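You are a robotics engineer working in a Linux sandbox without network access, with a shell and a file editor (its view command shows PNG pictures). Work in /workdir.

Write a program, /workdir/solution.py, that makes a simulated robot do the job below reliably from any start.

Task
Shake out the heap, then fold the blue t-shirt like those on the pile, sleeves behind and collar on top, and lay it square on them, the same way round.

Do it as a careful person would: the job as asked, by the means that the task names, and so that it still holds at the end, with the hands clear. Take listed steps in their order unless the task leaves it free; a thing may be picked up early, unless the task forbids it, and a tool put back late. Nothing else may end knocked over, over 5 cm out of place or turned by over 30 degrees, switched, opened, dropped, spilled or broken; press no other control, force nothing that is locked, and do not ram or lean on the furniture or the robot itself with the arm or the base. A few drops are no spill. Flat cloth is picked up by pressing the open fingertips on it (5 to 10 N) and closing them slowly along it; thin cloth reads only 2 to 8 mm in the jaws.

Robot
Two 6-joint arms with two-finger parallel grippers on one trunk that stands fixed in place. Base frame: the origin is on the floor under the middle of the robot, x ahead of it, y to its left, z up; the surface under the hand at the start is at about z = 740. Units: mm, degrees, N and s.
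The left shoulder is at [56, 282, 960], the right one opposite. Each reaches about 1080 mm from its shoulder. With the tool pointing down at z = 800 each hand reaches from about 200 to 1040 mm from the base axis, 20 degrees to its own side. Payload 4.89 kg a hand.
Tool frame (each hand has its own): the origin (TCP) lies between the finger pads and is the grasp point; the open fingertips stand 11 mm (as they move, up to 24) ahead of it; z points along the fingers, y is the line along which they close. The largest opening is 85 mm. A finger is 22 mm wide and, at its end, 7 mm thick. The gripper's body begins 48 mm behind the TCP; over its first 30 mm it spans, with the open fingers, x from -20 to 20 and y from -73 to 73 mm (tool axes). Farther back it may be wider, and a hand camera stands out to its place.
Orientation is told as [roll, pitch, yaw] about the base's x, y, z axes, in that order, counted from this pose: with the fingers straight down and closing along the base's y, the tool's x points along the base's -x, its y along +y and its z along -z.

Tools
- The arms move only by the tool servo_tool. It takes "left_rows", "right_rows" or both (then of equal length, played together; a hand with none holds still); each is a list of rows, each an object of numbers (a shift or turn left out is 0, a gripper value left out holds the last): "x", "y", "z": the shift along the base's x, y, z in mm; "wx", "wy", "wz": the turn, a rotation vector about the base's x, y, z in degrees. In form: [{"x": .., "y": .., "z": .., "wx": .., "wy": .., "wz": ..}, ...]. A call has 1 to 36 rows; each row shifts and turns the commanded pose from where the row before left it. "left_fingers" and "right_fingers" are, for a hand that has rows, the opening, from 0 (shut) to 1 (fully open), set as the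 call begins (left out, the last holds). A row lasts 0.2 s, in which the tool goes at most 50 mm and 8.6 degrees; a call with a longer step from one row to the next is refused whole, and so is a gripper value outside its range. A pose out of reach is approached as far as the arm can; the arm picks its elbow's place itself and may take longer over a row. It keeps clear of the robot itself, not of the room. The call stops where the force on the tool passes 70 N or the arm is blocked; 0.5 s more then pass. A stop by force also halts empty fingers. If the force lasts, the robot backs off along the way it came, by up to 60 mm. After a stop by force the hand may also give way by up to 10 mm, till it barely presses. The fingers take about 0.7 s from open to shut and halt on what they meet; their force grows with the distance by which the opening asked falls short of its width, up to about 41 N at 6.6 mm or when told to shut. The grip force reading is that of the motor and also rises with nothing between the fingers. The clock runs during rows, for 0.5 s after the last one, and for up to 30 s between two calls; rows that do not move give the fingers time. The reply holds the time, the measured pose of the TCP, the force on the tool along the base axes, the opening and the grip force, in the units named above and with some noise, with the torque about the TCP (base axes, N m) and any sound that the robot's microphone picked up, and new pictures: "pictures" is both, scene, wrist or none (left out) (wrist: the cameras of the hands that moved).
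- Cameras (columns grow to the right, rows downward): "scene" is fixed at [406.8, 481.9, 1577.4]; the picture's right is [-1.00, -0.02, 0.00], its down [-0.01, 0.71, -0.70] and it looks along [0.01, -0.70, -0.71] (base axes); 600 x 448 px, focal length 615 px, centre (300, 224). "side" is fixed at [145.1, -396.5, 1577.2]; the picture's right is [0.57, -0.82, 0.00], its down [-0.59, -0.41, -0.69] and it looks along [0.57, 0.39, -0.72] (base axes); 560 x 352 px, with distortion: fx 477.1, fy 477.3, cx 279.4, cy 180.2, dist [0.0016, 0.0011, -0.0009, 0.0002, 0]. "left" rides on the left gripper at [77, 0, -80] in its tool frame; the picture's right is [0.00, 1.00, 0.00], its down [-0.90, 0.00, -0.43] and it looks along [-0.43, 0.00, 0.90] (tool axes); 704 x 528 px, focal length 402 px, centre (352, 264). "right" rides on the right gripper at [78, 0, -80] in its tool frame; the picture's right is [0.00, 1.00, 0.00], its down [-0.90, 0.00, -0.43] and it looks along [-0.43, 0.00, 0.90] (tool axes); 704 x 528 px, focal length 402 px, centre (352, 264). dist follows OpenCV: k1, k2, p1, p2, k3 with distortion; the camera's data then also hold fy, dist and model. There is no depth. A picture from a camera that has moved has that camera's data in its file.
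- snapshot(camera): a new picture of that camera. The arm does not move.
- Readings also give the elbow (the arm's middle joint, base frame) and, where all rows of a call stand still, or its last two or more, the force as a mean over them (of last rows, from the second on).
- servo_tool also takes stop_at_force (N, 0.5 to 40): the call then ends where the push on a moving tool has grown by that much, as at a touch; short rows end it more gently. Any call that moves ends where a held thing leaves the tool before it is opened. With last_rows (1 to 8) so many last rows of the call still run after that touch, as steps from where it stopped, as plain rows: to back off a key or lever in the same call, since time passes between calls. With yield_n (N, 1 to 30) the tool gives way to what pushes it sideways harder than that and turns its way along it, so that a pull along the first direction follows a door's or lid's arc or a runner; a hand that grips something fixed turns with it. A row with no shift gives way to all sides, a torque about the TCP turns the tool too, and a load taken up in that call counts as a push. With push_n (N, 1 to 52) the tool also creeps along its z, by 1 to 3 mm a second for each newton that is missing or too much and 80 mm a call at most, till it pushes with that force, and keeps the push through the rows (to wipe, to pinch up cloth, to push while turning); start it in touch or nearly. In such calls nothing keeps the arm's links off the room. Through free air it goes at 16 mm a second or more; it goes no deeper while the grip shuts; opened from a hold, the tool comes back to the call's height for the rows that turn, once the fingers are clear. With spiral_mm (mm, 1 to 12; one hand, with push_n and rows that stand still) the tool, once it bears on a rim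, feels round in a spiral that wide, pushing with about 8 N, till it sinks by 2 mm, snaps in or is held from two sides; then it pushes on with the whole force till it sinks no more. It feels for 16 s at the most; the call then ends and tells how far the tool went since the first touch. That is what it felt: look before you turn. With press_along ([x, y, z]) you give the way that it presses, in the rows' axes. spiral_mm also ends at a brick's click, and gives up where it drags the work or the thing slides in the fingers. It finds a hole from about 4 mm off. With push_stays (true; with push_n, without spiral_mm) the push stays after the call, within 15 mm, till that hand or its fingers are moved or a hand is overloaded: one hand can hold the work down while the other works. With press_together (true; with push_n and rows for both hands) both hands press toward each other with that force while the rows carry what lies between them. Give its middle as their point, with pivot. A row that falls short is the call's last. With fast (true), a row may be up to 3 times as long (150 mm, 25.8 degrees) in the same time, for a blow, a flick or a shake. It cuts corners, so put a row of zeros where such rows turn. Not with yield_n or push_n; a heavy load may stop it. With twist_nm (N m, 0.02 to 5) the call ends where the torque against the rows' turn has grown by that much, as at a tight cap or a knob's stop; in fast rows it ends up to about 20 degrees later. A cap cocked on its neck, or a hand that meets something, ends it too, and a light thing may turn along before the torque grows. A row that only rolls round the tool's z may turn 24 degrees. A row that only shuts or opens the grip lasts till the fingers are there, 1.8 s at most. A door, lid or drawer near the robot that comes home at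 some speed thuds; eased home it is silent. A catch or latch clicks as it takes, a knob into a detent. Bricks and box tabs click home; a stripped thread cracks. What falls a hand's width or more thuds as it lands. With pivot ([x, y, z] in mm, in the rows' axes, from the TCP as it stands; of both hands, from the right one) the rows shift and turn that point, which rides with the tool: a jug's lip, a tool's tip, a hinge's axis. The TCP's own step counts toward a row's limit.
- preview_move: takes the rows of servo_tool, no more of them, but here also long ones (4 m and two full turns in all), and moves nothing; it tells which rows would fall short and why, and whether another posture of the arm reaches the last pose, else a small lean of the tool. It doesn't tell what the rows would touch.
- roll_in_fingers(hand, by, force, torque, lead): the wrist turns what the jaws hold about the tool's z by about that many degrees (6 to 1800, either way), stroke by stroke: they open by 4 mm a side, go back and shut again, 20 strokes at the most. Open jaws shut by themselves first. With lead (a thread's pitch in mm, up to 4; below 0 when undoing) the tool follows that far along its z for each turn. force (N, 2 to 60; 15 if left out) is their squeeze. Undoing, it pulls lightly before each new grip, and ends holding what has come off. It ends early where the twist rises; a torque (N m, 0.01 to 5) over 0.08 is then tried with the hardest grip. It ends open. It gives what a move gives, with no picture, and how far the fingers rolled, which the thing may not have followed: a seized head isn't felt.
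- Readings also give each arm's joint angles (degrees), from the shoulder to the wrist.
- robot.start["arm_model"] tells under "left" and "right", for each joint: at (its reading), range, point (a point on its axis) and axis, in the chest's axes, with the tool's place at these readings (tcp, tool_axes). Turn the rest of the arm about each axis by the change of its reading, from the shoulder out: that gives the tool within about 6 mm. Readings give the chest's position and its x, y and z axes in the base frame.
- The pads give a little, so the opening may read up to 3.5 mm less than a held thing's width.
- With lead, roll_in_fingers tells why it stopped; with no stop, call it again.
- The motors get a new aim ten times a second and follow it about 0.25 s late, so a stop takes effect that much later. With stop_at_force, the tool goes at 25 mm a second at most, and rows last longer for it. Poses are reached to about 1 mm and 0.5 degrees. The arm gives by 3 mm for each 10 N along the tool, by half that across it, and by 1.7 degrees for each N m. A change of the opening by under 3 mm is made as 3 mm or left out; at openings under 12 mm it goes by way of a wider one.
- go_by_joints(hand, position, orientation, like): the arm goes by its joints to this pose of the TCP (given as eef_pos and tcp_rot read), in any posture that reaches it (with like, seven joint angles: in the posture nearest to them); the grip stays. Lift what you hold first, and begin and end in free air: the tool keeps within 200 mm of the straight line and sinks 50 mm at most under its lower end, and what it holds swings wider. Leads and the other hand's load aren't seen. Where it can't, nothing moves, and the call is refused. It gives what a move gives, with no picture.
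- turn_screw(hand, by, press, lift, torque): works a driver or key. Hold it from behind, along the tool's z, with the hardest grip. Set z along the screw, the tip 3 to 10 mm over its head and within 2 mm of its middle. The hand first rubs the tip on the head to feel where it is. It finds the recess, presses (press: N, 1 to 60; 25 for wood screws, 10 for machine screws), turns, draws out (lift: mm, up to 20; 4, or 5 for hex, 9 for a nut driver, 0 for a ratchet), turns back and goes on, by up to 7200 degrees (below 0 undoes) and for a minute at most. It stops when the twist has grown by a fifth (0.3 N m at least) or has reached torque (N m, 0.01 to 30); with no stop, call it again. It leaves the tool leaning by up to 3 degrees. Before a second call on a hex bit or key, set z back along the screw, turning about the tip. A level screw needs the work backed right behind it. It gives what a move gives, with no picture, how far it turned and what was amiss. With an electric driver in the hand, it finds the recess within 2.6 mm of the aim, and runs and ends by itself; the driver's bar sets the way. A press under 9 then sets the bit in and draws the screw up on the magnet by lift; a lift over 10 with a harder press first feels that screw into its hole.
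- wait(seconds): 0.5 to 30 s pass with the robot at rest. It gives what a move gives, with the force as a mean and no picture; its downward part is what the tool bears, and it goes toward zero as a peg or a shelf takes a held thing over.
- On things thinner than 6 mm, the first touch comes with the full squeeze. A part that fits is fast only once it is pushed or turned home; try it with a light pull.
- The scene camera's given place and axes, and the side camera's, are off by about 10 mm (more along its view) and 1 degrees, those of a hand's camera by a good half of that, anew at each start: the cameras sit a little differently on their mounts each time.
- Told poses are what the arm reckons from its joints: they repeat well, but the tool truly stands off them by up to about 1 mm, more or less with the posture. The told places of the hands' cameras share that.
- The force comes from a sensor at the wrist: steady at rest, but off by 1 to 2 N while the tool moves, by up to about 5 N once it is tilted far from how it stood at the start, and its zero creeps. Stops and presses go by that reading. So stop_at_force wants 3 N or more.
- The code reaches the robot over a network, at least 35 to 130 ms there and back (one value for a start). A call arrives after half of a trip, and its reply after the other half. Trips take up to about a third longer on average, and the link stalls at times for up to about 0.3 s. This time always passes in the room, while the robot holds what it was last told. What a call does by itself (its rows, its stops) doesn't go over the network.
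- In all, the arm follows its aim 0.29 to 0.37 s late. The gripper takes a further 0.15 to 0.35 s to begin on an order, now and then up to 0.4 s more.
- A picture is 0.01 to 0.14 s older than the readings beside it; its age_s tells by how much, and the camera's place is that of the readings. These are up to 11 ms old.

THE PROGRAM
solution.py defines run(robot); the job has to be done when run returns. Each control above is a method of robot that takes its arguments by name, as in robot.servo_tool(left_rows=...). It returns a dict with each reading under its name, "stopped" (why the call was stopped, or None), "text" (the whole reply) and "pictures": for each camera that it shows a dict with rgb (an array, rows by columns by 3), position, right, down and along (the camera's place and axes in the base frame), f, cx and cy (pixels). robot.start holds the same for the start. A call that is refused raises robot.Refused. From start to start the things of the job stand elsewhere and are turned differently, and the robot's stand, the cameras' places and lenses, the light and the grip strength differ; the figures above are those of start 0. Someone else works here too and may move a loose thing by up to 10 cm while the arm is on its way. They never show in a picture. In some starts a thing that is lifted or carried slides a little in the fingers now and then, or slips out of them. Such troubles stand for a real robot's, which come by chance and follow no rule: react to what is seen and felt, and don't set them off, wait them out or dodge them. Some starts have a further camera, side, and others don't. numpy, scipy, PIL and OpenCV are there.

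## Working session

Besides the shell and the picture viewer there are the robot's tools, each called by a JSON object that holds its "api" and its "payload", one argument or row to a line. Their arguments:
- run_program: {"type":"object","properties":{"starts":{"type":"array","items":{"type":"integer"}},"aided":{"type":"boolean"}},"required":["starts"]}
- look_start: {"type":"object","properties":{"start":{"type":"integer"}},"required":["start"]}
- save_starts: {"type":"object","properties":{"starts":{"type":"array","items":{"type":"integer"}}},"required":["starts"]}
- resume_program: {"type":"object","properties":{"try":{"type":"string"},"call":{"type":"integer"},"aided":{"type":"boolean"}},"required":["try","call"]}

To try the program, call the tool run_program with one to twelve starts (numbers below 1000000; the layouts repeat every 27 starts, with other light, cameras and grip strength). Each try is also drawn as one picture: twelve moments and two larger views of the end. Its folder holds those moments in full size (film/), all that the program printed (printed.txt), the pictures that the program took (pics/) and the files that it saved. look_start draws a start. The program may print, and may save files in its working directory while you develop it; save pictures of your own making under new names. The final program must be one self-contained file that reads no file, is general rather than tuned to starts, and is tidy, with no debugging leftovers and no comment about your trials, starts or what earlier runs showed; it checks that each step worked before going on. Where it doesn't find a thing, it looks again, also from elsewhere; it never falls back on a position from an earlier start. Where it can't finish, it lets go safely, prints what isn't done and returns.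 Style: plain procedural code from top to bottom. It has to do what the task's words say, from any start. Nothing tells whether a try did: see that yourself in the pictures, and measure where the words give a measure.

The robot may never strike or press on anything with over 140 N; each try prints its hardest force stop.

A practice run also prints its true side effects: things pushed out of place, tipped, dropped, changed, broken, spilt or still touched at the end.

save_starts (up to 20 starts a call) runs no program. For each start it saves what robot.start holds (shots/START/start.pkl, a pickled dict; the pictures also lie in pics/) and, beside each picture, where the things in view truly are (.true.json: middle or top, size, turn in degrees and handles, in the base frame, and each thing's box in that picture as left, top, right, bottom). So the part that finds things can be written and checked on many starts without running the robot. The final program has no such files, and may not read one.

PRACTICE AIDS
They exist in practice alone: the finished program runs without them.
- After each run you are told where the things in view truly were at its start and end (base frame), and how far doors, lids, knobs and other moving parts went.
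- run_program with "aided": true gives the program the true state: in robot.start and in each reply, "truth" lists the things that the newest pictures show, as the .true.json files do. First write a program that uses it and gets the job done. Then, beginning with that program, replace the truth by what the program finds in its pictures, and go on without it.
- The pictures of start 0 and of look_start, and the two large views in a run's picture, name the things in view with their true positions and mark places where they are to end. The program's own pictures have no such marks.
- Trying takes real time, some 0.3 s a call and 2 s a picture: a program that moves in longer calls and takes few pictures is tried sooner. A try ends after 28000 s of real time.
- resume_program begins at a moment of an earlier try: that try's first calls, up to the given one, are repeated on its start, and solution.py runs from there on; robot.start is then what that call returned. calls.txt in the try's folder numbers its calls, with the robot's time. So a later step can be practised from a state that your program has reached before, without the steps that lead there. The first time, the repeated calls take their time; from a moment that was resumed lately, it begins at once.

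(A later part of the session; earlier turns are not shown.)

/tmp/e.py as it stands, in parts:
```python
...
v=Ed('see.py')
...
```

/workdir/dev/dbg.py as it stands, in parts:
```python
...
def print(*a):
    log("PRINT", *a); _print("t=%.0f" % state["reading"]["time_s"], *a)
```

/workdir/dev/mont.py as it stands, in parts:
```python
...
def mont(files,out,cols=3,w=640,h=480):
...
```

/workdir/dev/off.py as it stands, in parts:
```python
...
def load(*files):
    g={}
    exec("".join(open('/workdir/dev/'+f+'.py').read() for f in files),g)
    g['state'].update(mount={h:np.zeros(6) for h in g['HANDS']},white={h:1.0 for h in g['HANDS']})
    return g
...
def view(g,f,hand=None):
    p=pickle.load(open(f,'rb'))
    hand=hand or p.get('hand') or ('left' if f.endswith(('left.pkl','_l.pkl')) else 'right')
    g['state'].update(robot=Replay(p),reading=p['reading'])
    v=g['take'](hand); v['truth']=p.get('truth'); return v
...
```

```bash
cd /workdir/dev; cat off.py tops.py fin2.py gp.py ed.py; ls ../runs | tail -30; nproc; free -g
```

```text
"""offline helpers: load module, build views from saved pictures"""
import pickle, sys, glob, json, numpy as np, cv2
sys.path.insert(0,'/workdir/dev')
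from mont import mont
LAY={22:(200,-422),24:(300,-422),0:(215,-450),1:(245,-580),2:(400,-615),3:(395,-420),4:(505,-325),5:(452,-585),6:(340,-280),7:(350,30),8:(448,-155),9:(295,-528),10:(408,-430),11:(445,-545),12:(445,-370),13:(398,-320),14:(243,-380),15:(495,-495),16:(405,-328),17:(295,-130),18:(548,-467),19:(195,-527),20:(445,-530),21:(288,-643),23:(300,-120),25:(492,-515),26:(365,-75)}
def load(*files):
    g={}
    exec("".join(open('/workdir/dev/'+f+'.py').read() for f in files),g)
    g['state'].update(mount={h:np.zeros(6) for h in g['HANDS']},white={h:1.0 for h in g['HANDS']})
    return g
class Replay:
    def __init__(s,p): s.p=p
    def snapshot(s,camera): return {"pictures":{camera:s.p}}
def view(g,f,hand=None):
    p=pickle.load(open(f,'rb'))
    hand=hand or p.get('hand') or ('left' if f.endswith(('left.pkl','_l.pkl')) else 'right')
    g['state'].update(robot=Replay(p),reading=p['reading'])
    v=g['take'](hand); v['truth']=p.get('truth'); return v
def show(g,colours,box,marks=(),lines=(),text='',seen=None,zoom=1):
    im=np.clip(colours[...,::-1]*190,0,255).astype(np.uint8).copy()
    if seen is not None: im[~seen]//=3
    a=g['cells_of'](np.array(box[:2])); b=g['cells_of'](np.array(box[2:]))
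    a=np.maximum(a,0); im=np.ascontiguousarray(im[a[0]:b[0],a[1]:b[1]][::-1,::-1]); b=a+im.shape[:2]
    im=cv2.resize(im,None,fx=zoom,fy=zoom,interpolation=cv2.INTER_CUBIC)
    def px(p):
        c=(np.asarray(p,float)[...,:2]-g['spots_of']([0,0]))/g['CELL']
        return np.rint(np.stack([(b[1]-0.5-c[...,1])*zoom,(b[0]-0.5-c[...,0])*zoom],-1)).astype(np.int32)
    for l in lines: cv2.polylines(im,[px(l)],True,(0,255,0),1)
    for name,p in marks:
        q=tuple(map(int,px(p))); col=(0,0,255) if name[:1].isupper() else (0,255,255)
        cv2.circle(im,q,2,col,-1); cv2.putText(im,name,(q[0]+4,q[1]),0,0.4,col,1)
    cv2.putText(im,str(text),(3,14),0,0.5,(0,0,255),1)
    return im
def truth(s):
    return json.load(open(glob.glob('/workdir/shots/%d/pics/*scene.true.json'%(s%27))[0]))['things']

LAY={k:(round(x/50)*50,round((y+22)/50)*50-22) for k,(x,y) in LAY.items()}
LAY[0]=(250,-472); LAY[9]=(300,-522); LAY[15]=(500,-472); LAY=dict(sorted(LAY.items()))

PILE={0:(530,508,-105),1:(477,382,-91),2:(709,338,-100),3:(621,598,-91),4:(791,655,-92),5:(736,370,-83),6:(630,691,-93),7:(584,997,-94),8:(727,800,-97),9:(607,440,-85),10:(724,529,-94),11:(713,455,-98),12:(759,574,-81),13:(639,619,-85),14:(564,581,-95),19:(543,438,-99),20:(738,429,-88),21:(533,332,-84),22:(412,550,-89),24:(546,522,-83),25:(785,472,-86),26:(563,943,-90),
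15:(790,500,-90),16:(690,640,-90),17:(590,840,-90),18:(810,510,-80),23:(590,840,-90)}
import sys,glob,cv2,numpy as np
from mont import mont
# tops.py RUN starts(comma) picks(comma substrings or indices) width
run=sys.argv[1]; starts=sys.argv[2].split(','); idx=[int(i) for i in sys.argv[3].split(',')]; w=int(sys.argv[4]) if len(sys.argv)>4 else 470
ims=[]
for s in starts:
    F=sorted(glob.glob('/workdir/runs/%s_start%s/top_*.png'%(run,s)))
    for i in idx:
        im=cv2.imread(F[i]) if -len(F)<=i<len(F) else np.zeros((410,640,3),np.uint8)
        cv2.putText(im,s,(3,40),0,0.8,(0,255,255),2); ims.append(im)
mont(ims,'/workdir/dev/m.png',int(sys.argv[5]) if len(sys.argv)>5 else len(idx),w,w*410//640)
"""fin2.py RUNDIRS...: for each lay, the package before and the stack after, with rectangles"""
from off import *
src=open('fin.py').read(); exec(src[src.index("g=load"):src.index("ims=[]")])
ims=[]
for r in sys.argv[1:]:
  for r in sorted(glob.glob('/workdir/runs/'+r)):
    F=sorted(glob.glob(r+'/v_*.pkl')); P=[pickle.load(open(f,'rb')) for f in F]; W=[p['where'] for p in P]; s=r.split('/')[-1].replace('start','')
    for n in [i for i in range(len(W)-1) if 'lay_package' in W[i] and 'check_un' in W[i] and 'lay_package' not in W[i+1]]:
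        j=[i for i in range(max(n-5,0),n) if 'find_package' in W[i]][-2:]
        st.update(P[j[-1]]['state']); V=[view(g,F[i]) for i in j]
        cl=cloth_in(V,[752])[0]&~grown(filled(st['pile']['outline']),10); o=outline_of(patches(cl)[0]); b=box_of(o,-Y)
        if b['width']>b['length']: b=box_of(o,X)
        ims.append(crop(V,b,752,'%s pkg %.0fx%.0f ax %.1f'%(s,b['width'],b['length'],heading(b['axis']))))
        k=n+1; st.update(P[k]['state']); b=st['pile']; t=[x for x in P[k]['truth'] or [] if 'own_corners' in x]
        ims.append(crop([view(g,F[k])],b,793,'%s laid top %s'%(s,t[0]['top_z'] if t else ''),t[0]['corners']+[t[0]['neck']] if t else ()))
mont(ims,'/workdir/dev/m.png',6 if len(ims)>4 else 4,320,376)
from off import *
import re, ast
from scipy.spatial.transform import Rotation
g=load('motion'); g['state']['far corner']=np.array([1e4,1e4])
N='hand wrist knuckle forearm elbow upper lens'.split()
for f in sorted(sum((glob.glob('/workdir/runs/%s*/log.txt'%a) for a in sys.argv[1].split(',')),[])):
    tag=''; P={}; last=None
    for l in open(f):
        if l.startswith('#'): tag=l.split(' t=')[0]
        if 'fell short' in l and 'side' not in l: print('    ^^^ short')
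        m=re.match(r'     (left|right) (\[.*?\]) (\[.*?\]) F .* (\[.*?\])$',l.strip('\n'))
        if m:
            p,r,j=(np.array(ast.literal_eval(m.group(k))) for k in (2,3,4))
            R=Rotation.from_euler('xyz',r,degrees=True).as_matrix()@g['DOWN']; P[m.group(1)]=g['posture'](m.group(1),p,R)
            if m.group(1)=='right':
                G=g['gaps'](P['left'][1],P['right'][1]); k=np.argsort(G)[:3]
                if G.min()<float(sys.argv[2]) and 'side_v' not in tag and 'pinch' not in tag: print(f[14:26],tag[-50:],['%s/%s %.0f'%(N[i//7],N[i%7],G[i]) for i in k],'span %.0f %.0f'%(P['left'][0],P['right'][0]))
class Ed:
    def __init__(s,f): s.f=f; s.s=open(f).read()
    def rep(s,a,b):
        assert s.s.count(a)==1,(s.s.count(a),a)
        s.s=s.s.replace(a,b); s.save()
    def between(s,a,b,new):
        i=s.s.index(a); j=s.s.index(b,i+1); s.s=s.s[:i]+new+s.s[j:]; s.save()
    def save(s): open(s.f,'w').write(s.s)
032_start4
032_start7
032_start8
033_start0
033_start1
033_start10
033_start12
033_start22
033_start4
034_start10
034_start17
034_start18
034_start22
034_start4
034_start7
035_start1
035_start17
035_start18
035_start22
035_start4
035_start7
036_start27
036_start34
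036_start35
036_start44
036_start49
036_start53
037_start53
038_start53
039_start49
2
               total        used        free      shared  buff/cache   available
Mem:               3           0           3           0           0           3
Swap:              0           0           0
```

```bash
cd /workdir/dev; sed -n '118,150p' shape.py; sed -n 1,22p dbg.py; cat fin.py; cd ../runs; for s in 44 34 35 53 27 49; do echo == $s; cat 036_start$s/printed.txt; done
```

```text
        found = patches(cloth, 5e4)
        if not found:
            raise Trouble("the pile is not where it was expected")
        return min(found, key=lambda patch: length(centre_of(patch) - spot))

    outline = outline_of(look_closely({"left": spot}, [top - 17, top - 2], pick)[0])
    if axis is None:
        collar = collar_of(outline)
        if collar is None:
            raise Trouble("the pile shows no collar")
        axis = collar[1]
    return box_of(outline, axis)


def find_things():
    """Find the table, the pile and the heap; the pile is the larger and squarer of the two. Gives the heap's place."""
    for x in (380, 460, 540):
        try:
            found = patches(cloth_in(survey_table(x), [PILE_TOP - 17, PILE_TOP - 2])[0], 1.5e4)
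            if len(found) < 2:
                raise Trouble("the heap and the pile cannot be told apart")
            found.sort(key=lambda patch: -patch.sum() ** 2 / np.prod(cv2.minAreaRect(np.argwhere(patch))[1]))
            state["pile"] = find_pile(centre_of(found[0]))
            return centre_of(found[1])
        except Trouble as trouble:
            print("Looking again:", trouble)
    raise Trouble("the heap and the pile were not found, so the shirt is untouched")

# ---- development only
import time, pickle, inspect
T0 = time.time(); SKIP = "run retried inspect_logged look_closely servo move take main".split()
def log(*a):
    with open("log.txt", "a") as f:
        f.write(" ".join(str(np.round(x, 1).tolist() if isinstance(x, (np.ndarray, float)) else x) for x in a) + "\n")
def where():
    return "/".join(f.function for f in inspect.stack(0)[2:12][::-1] if f.function not in SKIP and f.function[0] not in "<_")
def shirt_truth(r):
    return [(t["own_corners"], t["neck"], t["top_z"], t["corners"]) if "own_corners" in t else (t["centre"], t["yaw"]) for t in r.get("truth") or [] if "shirt" in t["name"]]
def keep():
    return {k: v for k, v in state.items() if k not in ("robot", "reading", "views")}
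class Logged:
    def __init__(s, robot):
        s.r = robot; s.n = 0; s.k = 0; s.start = robot.start; s.Refused = robot.Refused
    def note(s, r, tag):
        s.n += 1
        log("#%d" % s.n, tag, "t=%.1f real=%.0f" % (r["time_s"], time.time() - T0), "STOP " + r["stopped"][:90] if r.get("stopped") else "")
        for h in HANDS:
            log("    ", h, r[h + "_eef_pos"], r[h + "_tcp_rot"], "F", r[h + "_contact_force"], "w", r[h + "_gripper_width"], r[h + "_finger_force"], r[h + "_joint angles"])
        extra = [l for l in r.get("text", "").split("\n") if not l.startswith(("time_s", "left", "right", "chest", "stopped in row"))]
        if extra: log("     text", " | ".join(extra)[:400])
"""fin.py RUN starts: strip, package and stack with their rectangles"""
from off import *
g=load('motion','see','shape'); st=g['state']
globals().update({k:g[k] for k in 'length unit heading cloth_in patches outline_of spots_of grown top_view left_of X Y box_of middle_of collar_of sample at filled'.split()})
def rect(b):
    a,s=b['axis'],left_of(b['axis'])*b['width']/2
    return np.array([b['foot']+s,b['foot']-s,b['foot']-s+a*b['length'],b['foot']+s+a*b['length']])
def crop(V,b,z,text,marks=(),size=235):
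    a=b['axis']; m=middle_of(b); u,v=np.meshgrid(np.arange(size,-size,-1.0),np.arange(200,-200,-1.0),indexing='ij')
    P=np.dstack([m+u[...,None]*a+v[...,None]*left_of(a),np.full(u.shape,z)]); im=np.zeros(P.shape,np.float32); best=np.full(u.shape,9.)
    for w in V:
        c,seen=sample(w,P); sl=length(P[...,:2]-w['eye'][:2])/500; k=seen&(sl<best); im[k]=c[k]; best[k]=sl[k]
    im=np.ascontiguousarray(np.clip((im[...,::-1]*0.9)**0.7*255,0,255).astype(np.uint8))
    px=lambda p:np.rint(np.stack([200-(p-m)@left_of(a),size-(p-m)@a],-1)).astype(np.int32)
    cv2.polylines(im,[px(rect(b))],True,(0,255,0),1)
    for p in marks: cv2.circle(im,tuple(map(int,px(np.array(p[:2])))),3,(0,255,255),-1)
    cv2.putText(im,text,(3,16),0,0.55,(0,0,255),2); return im
ims=[]
for s in sys.argv[2].split(','):
    r=glob.glob('/workdir/runs/%s_start%s'%(sys.argv[1],s))[0]; F=sorted(glob.glob(r+'/v_*.pkl')); P=[pickle.load(open(f,'rb')) for f in F]; W=[p['where'] for p in P]
    def group(key,first=False):
        k=[i for i,w in enumerate(W) if key(w)]
        if not k: return None
        j=[k[-1]]
        while j[0]-1 in k: j.insert(0,j[0]-1)
        st.update(P[j[-1]]['state']); return j,[view(g,F[i]) for i in j]
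    row=[]
    G=group(lambda w:'lay_package/find_package' in w)
    if G:
        j,V=G; cl=cloth_in(V,[752])[0]&~grown(filled(st['pile']['outline']),10); b=box_of(outline_of(patches(cl)[0]),-Y)
        row.append(crop(V,b,752,'%s pkg %.0fx%.0f ax %.1f'%(s,b['width'],b['length'],heading(b['axis']))))
        n=j[-1]
        for name,key in (('laid',lambda i,w:'find_pile' in w and 'push' not in w),('end',lambda i,w:'find_pile' in w and 'push' in w)):
            k=[i for i,w in enumerate(W) if i>n and key(i,w)]
            if not k: continue
            k=[i for i in k if i>=k[-1]-(name=='laid')]; st.update(P[k[0]]['state']); V=[view(g,F[i]) for i in k]; b=st['pile']
            T=P[k[-1]]['truth'] or []; t=[x for x in T if 'own_corners' in x]
            if name=='end': b=st['home']
            row.append(crop(V,b,793,'%s %s top %s'%(s,name,t[0]['top_z'] if t else ''),t[0]['corners']+[t[0]['neck']] if t else ()))
    ims+=row+[np.zeros((470,400,3),np.uint8)]*(3-len(row))
mont(ims,'/workdir/dev/m.png',6,320,376)
== 44
t=288 An attempt failed: a hand fell short of its goal
t=344 An attempt failed: the shirt is not where it was expected
t=360 An attempt failed: the shirt is not where it was expected
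t=375 An attempt failed: the shirt is not where it was expected
t=390 An attempt failed: the shirt is not where it was expected
t=406 An attempt failed: the shirt is not where it was expected
t=421 An attempt failed: the shirt is not where it was expected
t=436 An attempt failed: the shirt is not where it was expected
t=436 Not done: the shirt does not lie folded and square on the pile
[ WARN:0@1791.700] global loadsave.cpp:1063 imwrite_ Unsupported depth image for selected encoder is fallbacked to CV_8U.
== 34
t=68 Trying again: the two views disagree about the lowest corner
t=73 Trying again: the two views disagree about the lowest corner
t=78 An attempt failed: the two views disagree about the lowest corner
t=156 An attempt failed: stopped in row 10 (left hand): the force on the tool passed its limit at 70 N (the readings are from after the stop); the commanded pose is now the measured one
t=232 An attempt failed: stopped in row 10 (left hand): the force on the tool passed its limit at 70 N (the readings are from after the stop); the commanded pose is now the measured one
t=300 Trying again: the tip lay beyond the right hand's reach
t=506 An attempt failed: there is no room to bring the pile within reach
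t=582 Trying again: the two views disagree about the lowest corner
t=587 Trying again: the two views disagree about the lowest corner
t=592 An attempt failed: the two views disagree about the lowest corner
t=650 An attempt failed: nothing hangs from the hand
t=711 An attempt failed: nothing hangs from the hand
t=769 An attempt failed: nothing hangs from the hand
t=769 Not done: the shirt does not lie folded and square on the pile
[ WARN:0@3613.648] global loadsave.cpp:1063 imwrite_ Unsupported depth image for selected encoder is fallbacked to CV_8U.
== 35
t=284 An attempt failed: a hand fell short of its goal
t=342 An attempt failed: the shirt is not where it was expected
t=357 An attempt failed: the shirt is not where it was expected
t=374 An attempt failed: the shirt is not where it was expected
t=390 An attempt failed: the shirt is not where it was expected
t=406 An attempt failed: the shirt is not where it was expected
t=422 An attempt failed: the shirt is not where it was expected
t=438 An attempt failed: the shirt is not where it was expected
t=438 Not done: the shirt does not lie folded and square on the pile
[ WARN:0@1838.074] global loadsave.cpp:1063 imwrite_ Unsupported depth image for selected encoder is fallbacked to CV_8U.
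== 53
t=281 An attempt failed: a hand fell short of its goal
t=355 An attempt failed: nothing hangs from the hand
t=415 An attempt failed: nothing hangs from the hand
t=470 An attempt failed: nothing hangs from the hand
t=526 An attempt failed: nothing hangs from the hand
t=582 An attempt failed: nothing hangs from the hand
t=637 An attempt failed: nothing hangs from the hand
t=723 An attempt failed: the shirt has not fallen open
t=723 Not done: the shirt does not lie folded and square on the pile
[ WARN:0@3582.102] global loadsave.cpp:1063 imwrite_ Unsupported depth image for selected encoder is fallbacked to CV_8U.
== 27
[ WARN:0@1410.042] global loadsave.cpp:1063 imwrite_ Unsupported depth image for selected encoder is fallbacked to CV_8U.
t=327 Not done: stopped in row 4 (left hand): the held thing left the tool; the commanded pose is now the measured one
== 49
t=281 An attempt failed: the shirt does not lie square on the pile
t=336 An attempt failed: the shirt is not where it was expected
t=348 An attempt failed: the shirt is not where it was expected
t=361 An attempt failed: the shirt is not where it was expected
t=373 An attempt failed: the shirt is not where it was expected
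t=385 An attempt failed: the shirt is not where it was expected
t=398 An attempt failed: the shirt is not where it was expected
t=410 An attempt failed: the shirt is not where it was expected
t=410 Not done: the shirt does not lie folded and square on the pile
[ WARN:0@1783.213] global loadsave.cpp:1063 imwrite_ Unsupported depth image for selected encoder is fallbacked to CV_8U.
```

```bash
cd /workdir/dev; python3 fin2.py 036_start27 036_start49 036_start44 036_start35 036_start53 035_start1 035_start4 035_start18 035_start22; ls -la m.png
```

```text
-rw-r--r-- 1 agent agent 2297760 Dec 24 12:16 m.png
```

View /workdir/dev/m.png

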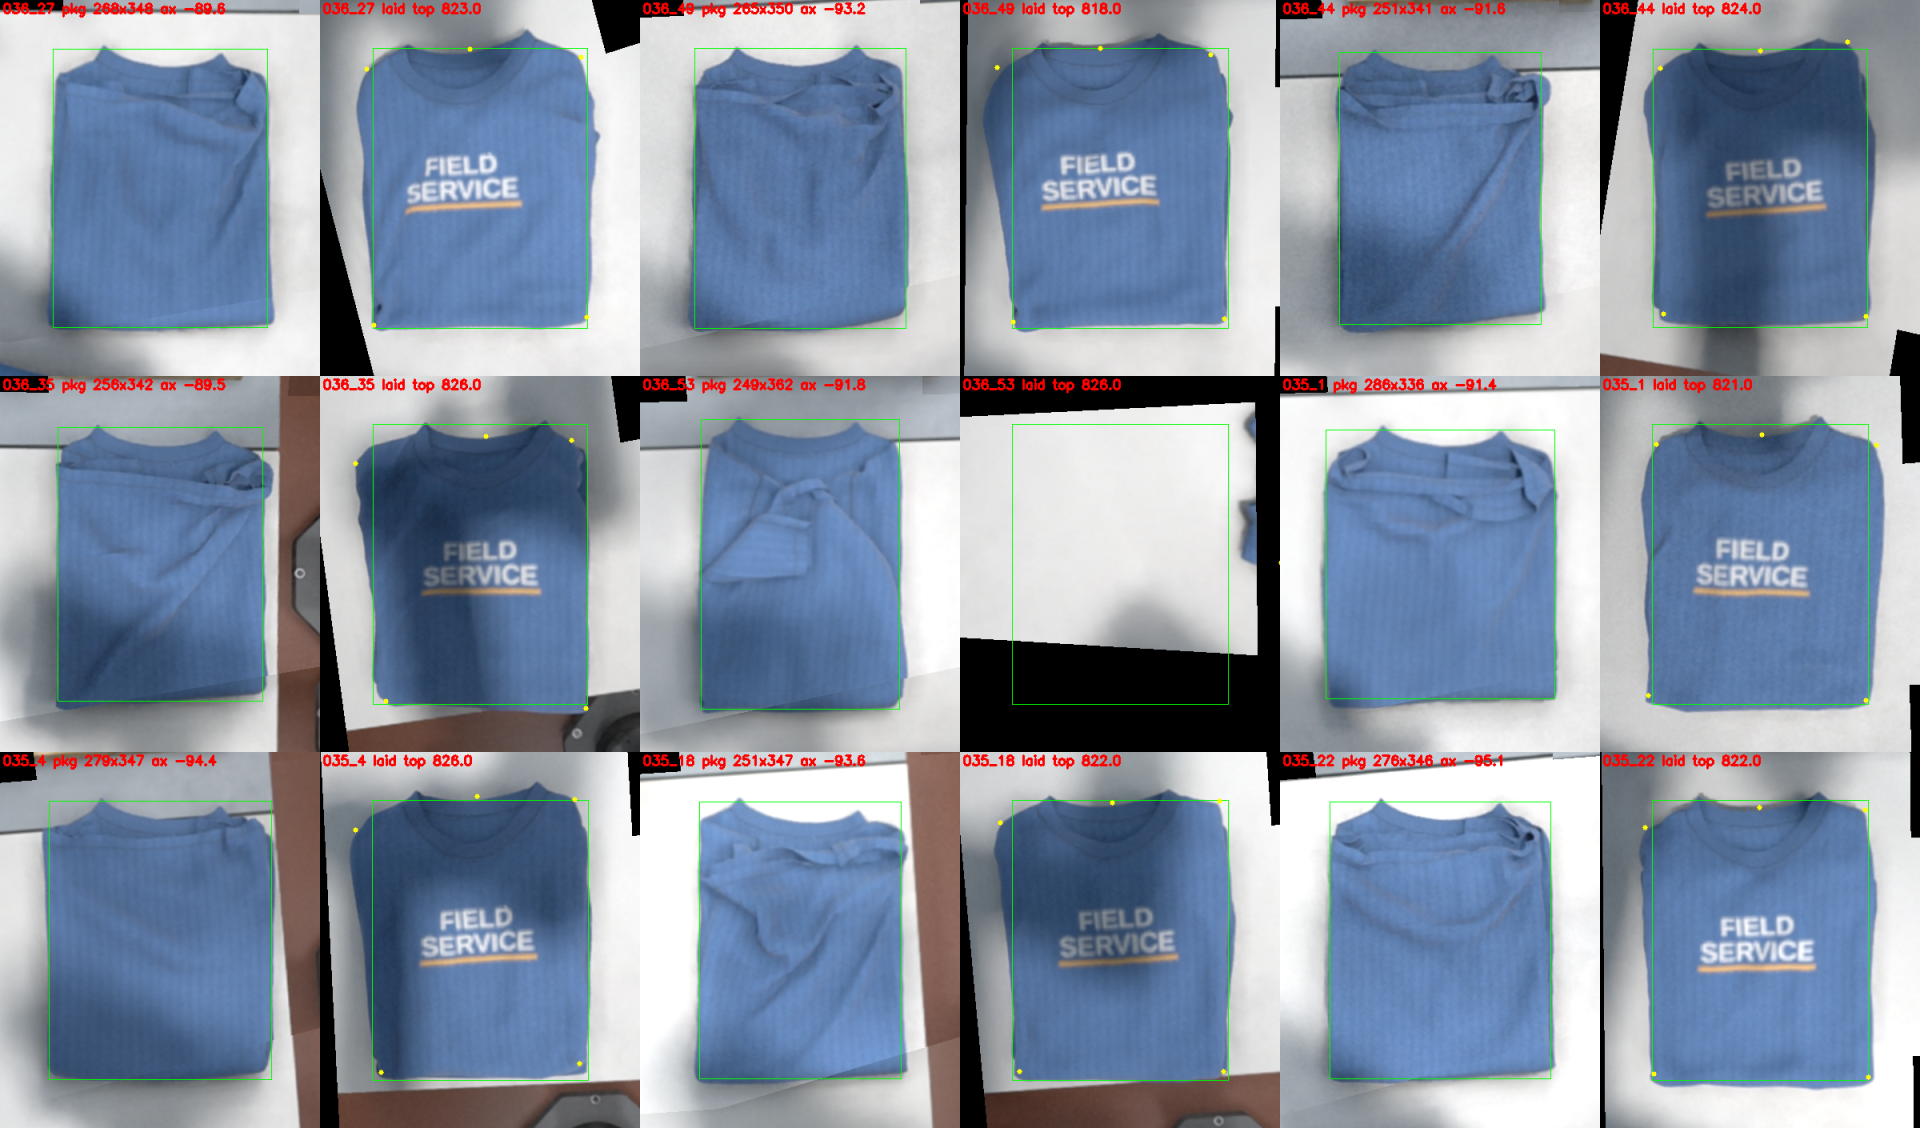

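```bash
cd /workdir/runs; grep -n -A60 '^#146' 036_start44/log.txt | cut -c1-230 | head -120
```

```text
379:#146 fold_and_stack/start_over/take_off_pile/pinch/pinch/shift t=308.3 real=1526 
380-     left [420.1, 640.1, 1280.4] [0.2, 0.2, -45.2] F [0.5, 0.0, 0.2] w 84.8 0.1 [-49.8, -8.9, 0.0, 77.6, 68.9, 90.2, -95.0]
381-     right [455.2, 441.1, 810.7] [5.9, 10.3, -85.0] F [0.8, 0.0, 0.2] w 3.6 22.4 [56.8, 71.7, 0.0, 28.0, 111.4, 88.3, 142.4]
382-#147 fold_and_stack/start_over/put_down/set_fingers t=310.0 real=1541 
383-     left [420.1, 640.1, 1280.4] [0.2, 0.2, -45.2] F [0.2, 0.0, 0.4] w 50.0 0.1 [-49.8, -8.9, 0.0, 77.6, 68.9, 90.2, -95.0]
384-     right [455.2, 441.1, 810.7] [5.9, 10.3, -85.0] F [0.9, -0.2, 0.1] w 3.6 22.9 [56.8, 71.7, 0.0, 28.0, 111.4, 88.3, 142.4]
385-#148 fold_and_stack/start_over/put_down/shift t=310.9 real=1549 
386-     left [420.0, 640.0, 1281.3] [0.1, 0.2, -45.2] F [0.2, -0.4, 0.0] w 50.0 0.1 [-49.8, -8.8, 0.0, 77.4, 68.8, 90.2, -95.0]
387-     right [455.2, 441.1, 810.7] [5.9, 10.3, -85.0] F [0.8, 0.0, -0.1] w 3.6 23.0 [56.8, 71.7, 0.0, 28.0, 111.4, 88.3, 142.4]
388-#149 fold_and_stack/start_over/put_down/park t=312.5 real=1570 
389-     left [420.1, 640.3, 1280.2] [0.1, 0.2, -45.2] F [0.2, 0.0, 0.1] w 84.8 0.1 [-49.8, -8.9, 0.0, 77.6, 68.9, 90.2, -95.0]
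390-     right [455.2, 441.1, 810.7] [5.9, 10.3, -85.0] F [0.8, -0.1, 0.0] w 3.6 23.1 [56.8, 71.7, 0.0, 28.0, 111.4, 88.3, 142.4]
391-#150 fold_and_stack/start_over/put_down/set_fingers t=314.7 real=1587 
392-     left [420.1, 640.3, 1280.2] [0.1, 0.2, -45.2] F [0.5, 0.0, 0.3] w 84.8 0.1 [-49.8, -8.9, 0.0, 77.6, 68.9, 90.2, -95.0]
393-     right [454.7, 441.0, 810.5] [5.9, 10.3, -85.0] F [1.0, -0.2, -1.5] w 49.7 0.0 [56.8, 71.6, 0.0, 28.2, 111.5, 88.3, 142.5]
394-#151 fold_and_stack/start_over/put_down/shift t=316.6 real=1596 
395-     left [420.1, 640.3, 1280.2] [0.1, 0.2, -45.2] F [0.6, 0.0, 0.5] w 84.8 0.0 [-49.8, -8.9, 0.0, 77.6, 68.9, 90.2, -95.0]
396-     right [454.6, 440.3, 999.8] [9.4, 16.8, -84.1] F [0.3, -0.3, -1.9] w 50.0 0.1 [56.4, 60.8, 0.0, 25.0, 104.8, 86.9, 142.5]
397-#152 fold_and_stack/start_over/put_down/park t=322.1 real=1599 
398-     left [420.1, 640.3, 1280.2] [0.1, 0.2, -45.2] F [0.9, 0.1, 0.2] w 84.8 0.1 [-49.8, -8.9, 0.0, 77.6, 68.9, 90.2, -95.0]
399-     right [421.0, -499.9, 1280.1] [0.7, 0.1, -44.9] F [0.5, 0.0, -0.1] w 84.8 0.2 [-34.2, -16.0, 0.0, 82.9, 66.9, 89.3, 10.7]
400-#153 fold_and_stack/start_over/draw_pile t=325.9 real=1604 
401-     left [557.2, 457.8, 819.5] [-0.1, -0.2, -80.2] F [0.3, -0.6, 1.0] w 43.2 0.6 [-20.0, 18.0, 0.0, 122.5, 140.3, 89.8, -100.2]
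402-     right [421.2, -499.8, 1280.6] [0.5, 0.1, -44.9] F [0.3, 0.5, -0.6] w 84.8 0.0 [-34.0, -16.0, 0.0, 82.8, 66.9, 89.5, 10.9]
403-#154 fold_and_stack/start_over/draw_pile/touch_down/shift t=327.3 real=1618 STOP stopped in row 1 (left hand): the force on the tool changed by as much as was asked; the c
404-     left [557.4, 458.0, 813.3] [0.0, -0.2, -80.1] F [0.3, -1.1, 2.3] w 43.2 0.1 [-20.1, 18.8, 0.0, 122.8, 141.6, 89.7, -100.2]
405-     right [421.1, -499.8, 1280.6] [0.5, 0.1, -44.9] F [0.0, 0.6, -0.8] w 84.8 0.1 [-34.0, -16.0, 0.0, 82.8, 66.9, 89.5, 10.9]
406-#155 fold_and_stack/start_over/draw_pile/set_fingers t=328.4 real=1630 
407-     left [558.2, 458.0, 809.4] [0.3, -0.3, -80.1] F [1.0, -0.5, 15.9] w 44.8 3.5 [-20.1, 19.3, 0.0, 123.0, 142.6, 89.6, -100.2]
408-     right [420.8, -500.1, 1280.6] [0.5, 0.1, -44.9] F [0.3, 0.6, -0.6] w 84.8 0.0 [-34.0, -16.0, 0.0, 82.8, 66.9, 89.5, 10.9]
409-#156 fold_and_stack/start_over/draw_pile/shift t=335.1 real=1701 
410-     left [635.4, 829.3, 804.4] [-0.7, -0.7, -80.0] F [-1.9, -12.2, 26.2] w 46.4 6.5 [-46.4, 41.5, 0.0, 84.6, 125.0, 89.9, -126.4]
411-     right [420.4, -501.1, 1280.6] [0.5, 0.1, -44.9] F [0.3, 0.9, -0.1] w 84.8 0.1 [-34.0, -16.0, 0.0, 82.8, 66.9, 89.5, 10.9]
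412-#157 fold_and_stack/start_over/draw_pile/shift t=337.1 real=1713 
413-     left [634.7, 832.8, 923.2] [0.0, -0.2, -80.1] F [0.5, -0.4, -0.1] w 51.7 0.0 [-46.6, 33.3, 0.0, 79.2, 112.3, 89.9, -126.7]
414-     right [421.1, -499.6, 1280.6] [0.5, 0.1, -44.9] F [0.5, 0.5, -0.6] w 84.8 0.0 [-34.0, -16.0, 0.0, 82.8, 66.9, 89.5, 10.9]
415-#158 fold_and_stack/start_over/draw_pile/find_pile/look t=339.9 real=1715 
416-     left [635.8, 773.1, 1246.1] [0.0, 11.9, -90.0] F [-0.2, -0.2, 0.3] w 85.1 0.0 [-39.7, 22.7, 0.0, 49.9, 80.2, 99.2, -130.2]
417-     right [421.0, -499.7, 1280.6] [0.5, 0.1, -44.9] F [-0.2, 0.5, 0.0] w 84.8 0.0 [-34.0, -16.0, 0.0, 82.8, 66.9, 89.5, 10.9]
418-#159 snap v_043_left fold_and_stack/start_over/draw_pile/find_pile/look [([[751.0, 920.0, 802.0], [758.0, 757.0, 784.0], [704.0, 827.0, 795.0], [695.0, 783.0, 801.0]], [791.0, 819.0, 781.0], 829.0, [[457.0, 889.0, 801.0], [501
419-INSPECT 10 fold_and_stack/start_over/draw_pile/find_pile area 96160 print 5328 views 1
420-BOX fold_and_stack/start_over/draw_pile/find_pile foot [458.1, 762.1] mid [635.7, 789.1] axis 8.6 w 280 l 359
421-#160 fold_and_stack/lift_by_tip/find_shirt/look t=344.2 real=1719 
422-     left [578.9, 499.0, 1246.1] [0.0, 11.9, -89.9] F [0.0, 0.2, 0.1] w 85.1 0.1 [-18.1, 2.9, 0.0, 73.5, 80.1, 101.3, -108.4]
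423-     right [579.7, 39.5, 1246.0] [-0.1, 11.7, -89.9] F [0.0, 0.3, -0.9] w 84.8 0.0 [26.6, 24.9, 0.0, 46.0, 76.1, 79.5, 117.0]
424-#161 snap v_044_left fold_and_stack/lift_by_tip/find_shirt/look [([[751.0, 920.0, 802.0], [758.0, 757.0, 784.0], [704.0, 827.0, 795.0], [695.0, 783.0, 801.0]], [791.0, 819.0, 781.0], 829.0, [[457.0, 889.0, 801.0], [501.0, 646.
425-#162 snap v_045_right fold_and_stack/lift_by_tip/find_shirt/look [([[751.0, 920.0, 802.0], [758.0, 757.0, 784.0], [704.0, 827.0, 795.0], [695.0, 783.0, 801.0]], [791.0, 819.0, 781.0], 829.0, [[457.0, 889.0, 801.0], [501.0, 646
426-PRINT An attempt failed: the shirt is not where it was expected
427-#163 fold_and_stack/start_over/put_down/set_fingers t=346.3 real=1722 
428-     left [578.9, 499.1, 1246.1] [-0.1, 11.9, -89.9] F [0.2, 0.1, 0.0] w 50.4 0.1 [-18.2, 2.9, 0.0, 73.5, 80.1, 101.3, -108.5]
429-     right [579.6, 39.0, 1246.2] [0.0, 11.7, -89.9] F [0.5, 0.0, -0.6] w 84.8 0.1 [26.6, 24.8, 0.0, 46.1, 76.1, 79.5, 116.9]
430-#164 fold_and_stack/start_over/put_down/shift t=347.3 real=1722 
431-     left [578.9, 499.0, 1247.1] [-0.1, 11.9, -89.9] F [-0.4, 0.2, -0.3] w 50.4 0.1 [-18.2, 3.0, 0.0, 73.3, 79.9, 101.3, -108.5]
432-     right [579.6, 39.0, 1246.2] [0.0, 11.7, -89.9] F [-0.2, 0.1, -0.4] w 84.8 0.1 [26.6, 24.8, 0.0, 46.1, 76.1, 79.5, 116.9]
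433-#165 fold_and_stack/start_over/put_down/park t=349.2 real=1724 
434-     left [419.1, 639.0, 1280.5] [0.0, -0.4, -45.4] F [0.1, -0.5, 0.1] w 85.1 0.0 [-50.2, -9.0, 0.0, 77.7, 68.7, 89.6, -95.6]
435-     right [579.7, 39.0, 1246.1] [0.0, 11.8, -89.9] F [0.2, 0.0, -0.7] w 84.8 0.1 [26.5, 24.8, 0.0, 46.1, 76.2, 79.5, 116.9]
436-#166 fold_and_stack/start_over/put_down/set_fingers t=351.0 real=1725 
437-     left [419.4, 639.9, 1280.1] [0.0, -0.2, -45.5] F [-0.2, -0.8, 0.2] w 85.1 0.1 [-50.1, -8.9, 0.0, 77.6, 68.7, 89.8, -95.6]
438-     right [579.8, 39.1, 1246.1] [0.0, 11.8, -89.9] F [0.3, -0.3, -1.0] w 50.0 0.0 [26.6, 24.8, 0.0, 46.1, 76.2, 79.5, 116.9]
439-#167 fold_and_stack/start_over/put_down/shift t=351.9 real=1726 
```

```bash
cd /workdir/runs; grep -n -B14 -A6 'STOP stopped in row 10' 036_start34/log.txt | cut -c1-250 | head -70; grep -n -B12 -m1 'PRINT Trying' 036_start34/log.txt | cut -c1-250
```

```text
168-     left [473.5, 196.4, 981.8] [0.0, -65.7, -74.3] F [-0.4, 1.1, 0.6] w 85.3 0.0 [-20.4, -5.6, 0.0, 141.9, 126.1, 24.7, -101.3]
169-     right [492.6, 187.1, 1689.8] [7.0, -89.8, 47.3] F [5.2, -0.8, 0.6] w 4.0 26.6 [39.2, 24.9, 0.0, 26.4, 141.1, 75.0, 0.0]
170-#73 fold_and_stack/catch_lowest_corner/set_fingers t=143.2 real=612 
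171-     left [473.6, 196.7, 981.9] [0.2, -65.9, -74.3] F [-0.7, 1.3, 0.9] w 2.9 27.1 [-20.5, -5.6, 0.0, 142.1, 126.3, 24.5, -101.3]
172-     right [492.7, 187.2, 1689.7] [6.4, -89.8, 47.8] F [5.1, -0.8, 0.7] w 4.0 26.7 [39.2, 24.9, 0.0, 26.4, 141.0, 75.0, 0.0]
173-#74 fold_and_stack/lay_diagonally/raise_and_stretch t=148.8 real=654 
174-     left [948.1, 693.0, 1329.8] [50.5, 12.6, -84.2] F [0.5, 0.7, 1.1] w 2.9 27.3 [-27.8, 44.4, 0.0, 24.9, 120.4, 80.7, -113.5]
175-     right [648.7, 87.0, 1330.0] [18.5, 14.4, -87.6] F [1.5, 0.4, -1.2] w 4.0 27.1 [29.6, 34.5, 0.0, 24.3, 81.8, 86.3, 120.3]
176-#75 fold_and_stack/lay_diagonally/raise_and_stretch t=152.0 real=671 STOP stopped in row 2 (left hand): the force on the tool changed by as much as was asked; the c
177-     left [972.1, 739.7, 1330.3] [61.2, 14.4, -81.9] F [-0.6, -1.6, 1.9] w 2.9 26.9 [-30.5, 48.4, 0.0, 24.8, 134.6, 77.1, -113.3]
178-     right [625.0, 39.1, 1329.8] [18.6, 14.4, -87.5] F [2.8, 3.0, -1.0] w 4.0 26.7 [26.9, 23.4, 0.0, 42.0, 88.3, 85.2, 117.7]
179-#76 fold_and_stack/lay_diagonally/raise_and_stretch t=153.0 real=677 
180-     left [969.8, 736.6, 1330.5] [61.2, 14.4, -81.9] F [-0.7, -0.9, 1.7] w 2.9 26.9 [-30.4, 47.4, 0.0, 26.6, 135.4, 77.2, -113.2]
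181-     right [626.5, 42.5, 1329.8] [18.6, 14.4, -87.5] F [2.1, 2.2, -1.4] w 4.0 26.5 [27.1, 24.1, 0.0, 41.0, 88.0, 85.3, 117.9]
182:#77 fold_and_stack/lay_diagonally t=155.6 real=693 STOP stopped in row 10 (left hand): the force on the tool passed its limit at 70 N (the reading
183-     left [1025.5, 614.3, 1256.1] [68.7, 1.3, -89.8] F [-11.6, -0.3, -0.8] w 2.9 27.0 [-24.6, 49.3, 0.0, 38.6, 154.8, 67.9, -100.5]
184-     right [695.5, -79.2, 1239.8] [3.4, 1.8, -89.8] F [0.4, 2.1, 0.0] w 4.0 27.7 [17.2, 33.7, 0.0, 32.1, 69.5, 89.2, 107.1]
185-     text stops so far: 1, the hardest at 70 N
186-PRINT An attempt failed: stopped in row 10 (left hand): the force on the tool passed its limit at 70 N (the readings are from after the stop); the commanded pose is now the measured one
187-#78 fold_and_stack/start_over/put_down/set_fingers t=157.4 real=708 
188-     left [1025.5, 614.4, 1256.0] [68.7, 1.4, -89.9] F [-8.9, 0.3, 0.2] w 2.9 26.9 [-24.6, 49.2, 0.0, 38.7, 154.8, 67.8, -100.6]
--
280-     right [492.1, 186.2, 1688.9] [176.7, -89.8, -122.1] F [3.7, -0.5, 0.7] w 4.3 6.8 [39.0, 24.4, 0.0, 27.7, 142.2, 74.4, 0.1]
281-     text stops so far: 1, the hardest at 70 N
282-#105 fold_and_stack/lay_diagonally/raise_and_stretch t=225.1 real=1053 
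283-     left [952.8, 719.7, 1328.7] [52.7, 14.1, -83.0] F [0.9, 0.6, 1.4] w 2.5 26.9 [-29.2, 46.2, 0.0, 23.4, 123.1, 80.5, -114.4]
284-     right [648.0, 85.9, 1330.4] [18.1, 14.5, -87.9] F [1.9, 0.5, -1.4] w 4.3 7.6 [29.5, 34.4, 0.0, 24.2, 81.4, 86.1, 120.6]
285-     text stops so far: 1, the hardest at 70 N
286-#106 fold_and_stack/lay_diagonally/raise_and_stretch t=228.0 real=1074 STOP stopped in row 2 (right hand): the force on the tool changed by as much as was asked; the 
287-     left [971.2, 759.7, 1329.1] [64.1, 15.8, -80.3] F [-0.5, -0.5, 1.6] w 2.5 26.6 [-31.6, 48.7, 0.0, 26.5, 139.6, 77.0, -113.6]
288-     right [629.0, 45.0, 1330.4] [18.2, 14.6, -87.8] F [2.2, 2.5, -1.4] w 4.3 7.8 [27.1, 24.9, 0.0, 39.5, 87.2, 85.1, 118.3]
289-     text stops so far: 1, the hardest at 70 N
290-#107 fold_and_stack/lay_diagonally/raise_and_stretch t=228.9 real=1081 
291-     left [969.6, 756.6, 1329.2] [64.0, 15.8, -80.3] F [0.2, -0.5, 1.8] w 2.5 27.0 [-31.5, 47.9, 0.0, 28.0, 140.3, 77.2, -113.6]
292-     right [630.1, 48.7, 1330.8] [18.2, 14.5, -87.9] F [2.0, 1.4, -1.5] w 4.3 7.5 [27.4, 25.6, 0.0, 38.4, 86.7, 85.3, 118.5]
293-     text stops so far: 1, the hardest at 70 N
294:#108 fold_and_stack/lay_diagonally t=231.6 real=1100 STOP stopped in row 10 (left hand): the force on the tool passed its limit at 70 N (the reading
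295-     left [1025.2, 634.1, 1242.1] [66.0, 1.6, -89.4] F [-80.5, -4.8, 9.4] w 2.5 27.0 [-25.6, 50.3, 0.0, 36.9, 151.1, 67.9, -102.2]
296-     right [695.5, -74.0, 1229.0] [2.7, 1.4, -89.8] F [0.8, 1.9, -0.2] w 4.3 6.9 [17.7, 34.2, 0.0, 32.7, 69.8, 89.4, 107.5]
297-     text stops so far: 2, the hardest at 70 N
298-PRINT An attempt failed: stopped in row 10 (left hand): the force on the tool passed its limit at 70 N (the readings are from after the stop); the commanded pose is now the measured one
299-#109 fold_and_stack/start_over/put_down/set_fingers t=233.4 real=1114 
300-     left [1024.4, 635.0, 1240.8] [65.9, 1.7, -89.6] F [-11.7, 0.9, 2.4] w 2.5 26.9 [-25.8, 50.0, 0.0, 37.6, 151.3, 67.7, -102.5]
69-     right [491.3, 185.6, 1689.8] [26.8, -89.5, 27.3] F [4.4, -0.6, 0.5] w 4.0 8.9 [39.2, 24.5, 0.0, 26.8, 140.8, 75.1, 0.1]
70-#34 fold_and_stack/lift_by_tip/shake t=62.1 real=205 
71-     left [420.3, 639.9, 1280.4] [0.0, 0.3, -45.1] F [-0.2, -0.4, 0.1] w 85.3 0.1 [-49.8, -8.8, 0.0, 77.5, 68.7, 90.3, -94.8]
72-     right [491.6, 185.9, 1689.8] [28.5, -89.5, 25.7] F [4.5, -0.4, 0.4] w 3.6 8.8 [39.2, 24.6, 0.0, 26.7, 140.8, 75.1, 0.1]
73-#35 fold_and_stack/catch_lowest_corner/sight_lowest_corner t=65.7 real=223 
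74-     left [583.6, 444.0, 1076.3] [-1.3, -65.6, -108.3] F [-1.0, 0.2, -1.6] w 85.3 0.1 [-33.2, 27.0, 0.0, 74.1, 40.7, 56.7, -162.1]
75-     right [491.7, 185.6, 1689.9] [35.2, -89.6, 19.0] F [4.6, -0.7, 0.7] w 3.6 7.9 [39.2, 24.6, 0.0, 26.8, 141.0, 75.1, 0.1]
76-#36 snap v_018_left fold_and_stack/catch_lowest_corner/sight_lowest_corner [([[458.0, 213.0, 948.0], [564.0, 241.0, 1168.0], [499.0, 196.0, 1683.0], [557.0, 282.0, 1046.0]], [531.0, 138.0, 1384.0], 1713.0, [[429.0, 263.0, 1085.0], [541.0, 109.0, 1
77-#37 fold_and_stack/catch_lowest_corner/sight_lowest_corner t=68.2 real=244 
78-     left [412.9, 364.1, 1065.2] [-0.2, -65.9, -74.1] F [-0.8, 0.6, 0.2] w 85.3 0.1 [-51.9, -17.7, 0.0, 125.7, 55.2, 42.6, -150.7]
79-     right [491.9, 186.0, 1689.7] [35.2, -89.6, 18.9] F [4.4, -0.7, 0.9] w 3.6 8.6 [39.2, 24.6, 0.0, 26.7, 141.0, 75.0, 0.1]
80-#38 snap v_019_left fold_and_stack/catch_lowest_corner/sight_lowest_corner [([[458.0, 214.0, 948.0], [565.0, 242.0, 1167.0], [500.0, 196.0, 1683.0], [557.0, 283.0, 1045.0]], [532.0, 139.0, 1384.0], 1713.0, [[429.0, 263.0, 1086.0], [541.0, 110.0, 1
81:PRINT Trying again: the two views disagree about the lowest corner
```

```bash
cd /workdir/dev; cat mont.py; cat > sl.py <<'E'
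"""sl.py RUN [max]: the sightings of the lowest corner"""
from off import *
g=load('motion','see','shape'); st=g['state']; ims=[]
for r in sys.argv[1].split(','):
  for f in sorted(glob.glob('/workdir/runs/%s/v_*.pkl'%r)):
    p=pickle.load(open(f,'rb'))
    if 'sight_low' not in p['where']: continue
    st.update(p['state']); v=view(g,f); im=np.ascontiguousarray(np.clip(v['rgb'][...,::-1],0,255).astype(np.uint8)); im[v['free']==0]//=2
    for t in p['truth'] or []:
        for c in t.get('own_corners',[]):
            q=g['project'](v,np.array(c,float))[0]; cv2.circle(im,tuple(map(int,q)),5,(0,255,255),1)
    cv2.putText(im,r+' '+f[-14:],(3,20),0,0.7,(0,0,255),2); ims.append(im)
a=int(sys.argv[2]); b=int(sys.argv[3])
mont(ims[a:b],'/workdir/dev/m.png',4,480,360); print(len(ims))
E
python3 sl.py 036_start34 0 16
```

```text
import sys, cv2, numpy as np, pickle
def load(f):
    if f.endswith('.pkl'): return pickle.load(open(f,'rb'))['rgb'][:,:,::-1]
    return cv2.imread(f)
def mont(files,out,cols=3,w=640,h=480):
    ims=[]
    for f in files:
        im=load(f) if isinstance(f,str) else f
        s=min(w/im.shape[1],h/im.shape[0]); im=cv2.resize(im,None,fx=s,fy=s,interpolation=cv2.INTER_AREA if s<1 else cv2.INTER_CUBIC)
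        c=np.zeros((h,w,3),np.uint8); c[:im.shape[0],:im.shape[1]]=im[:h,:w]
        if isinstance(f,str): cv2.putText(c,f.split('/')[-1][:-4],(4,16),0,0.5,(0,255,255),1)
        ims.append(c)
    cols=min(cols,len(ims))
    while len(ims)%cols: ims.append(np.zeros_like(ims[0]))
    cv2.imwrite(out,np.vstack([np.hstack(ims[i:i+cols]) for i in range(0,len(ims),cols)]))
if __name__=='__main__':
    cols=int(sys.argv[1]); w=int(sys.argv[2])
    mont(sys.argv[3:],'/workdir/dev/m.png',cols,w,w*3//4)
21
```

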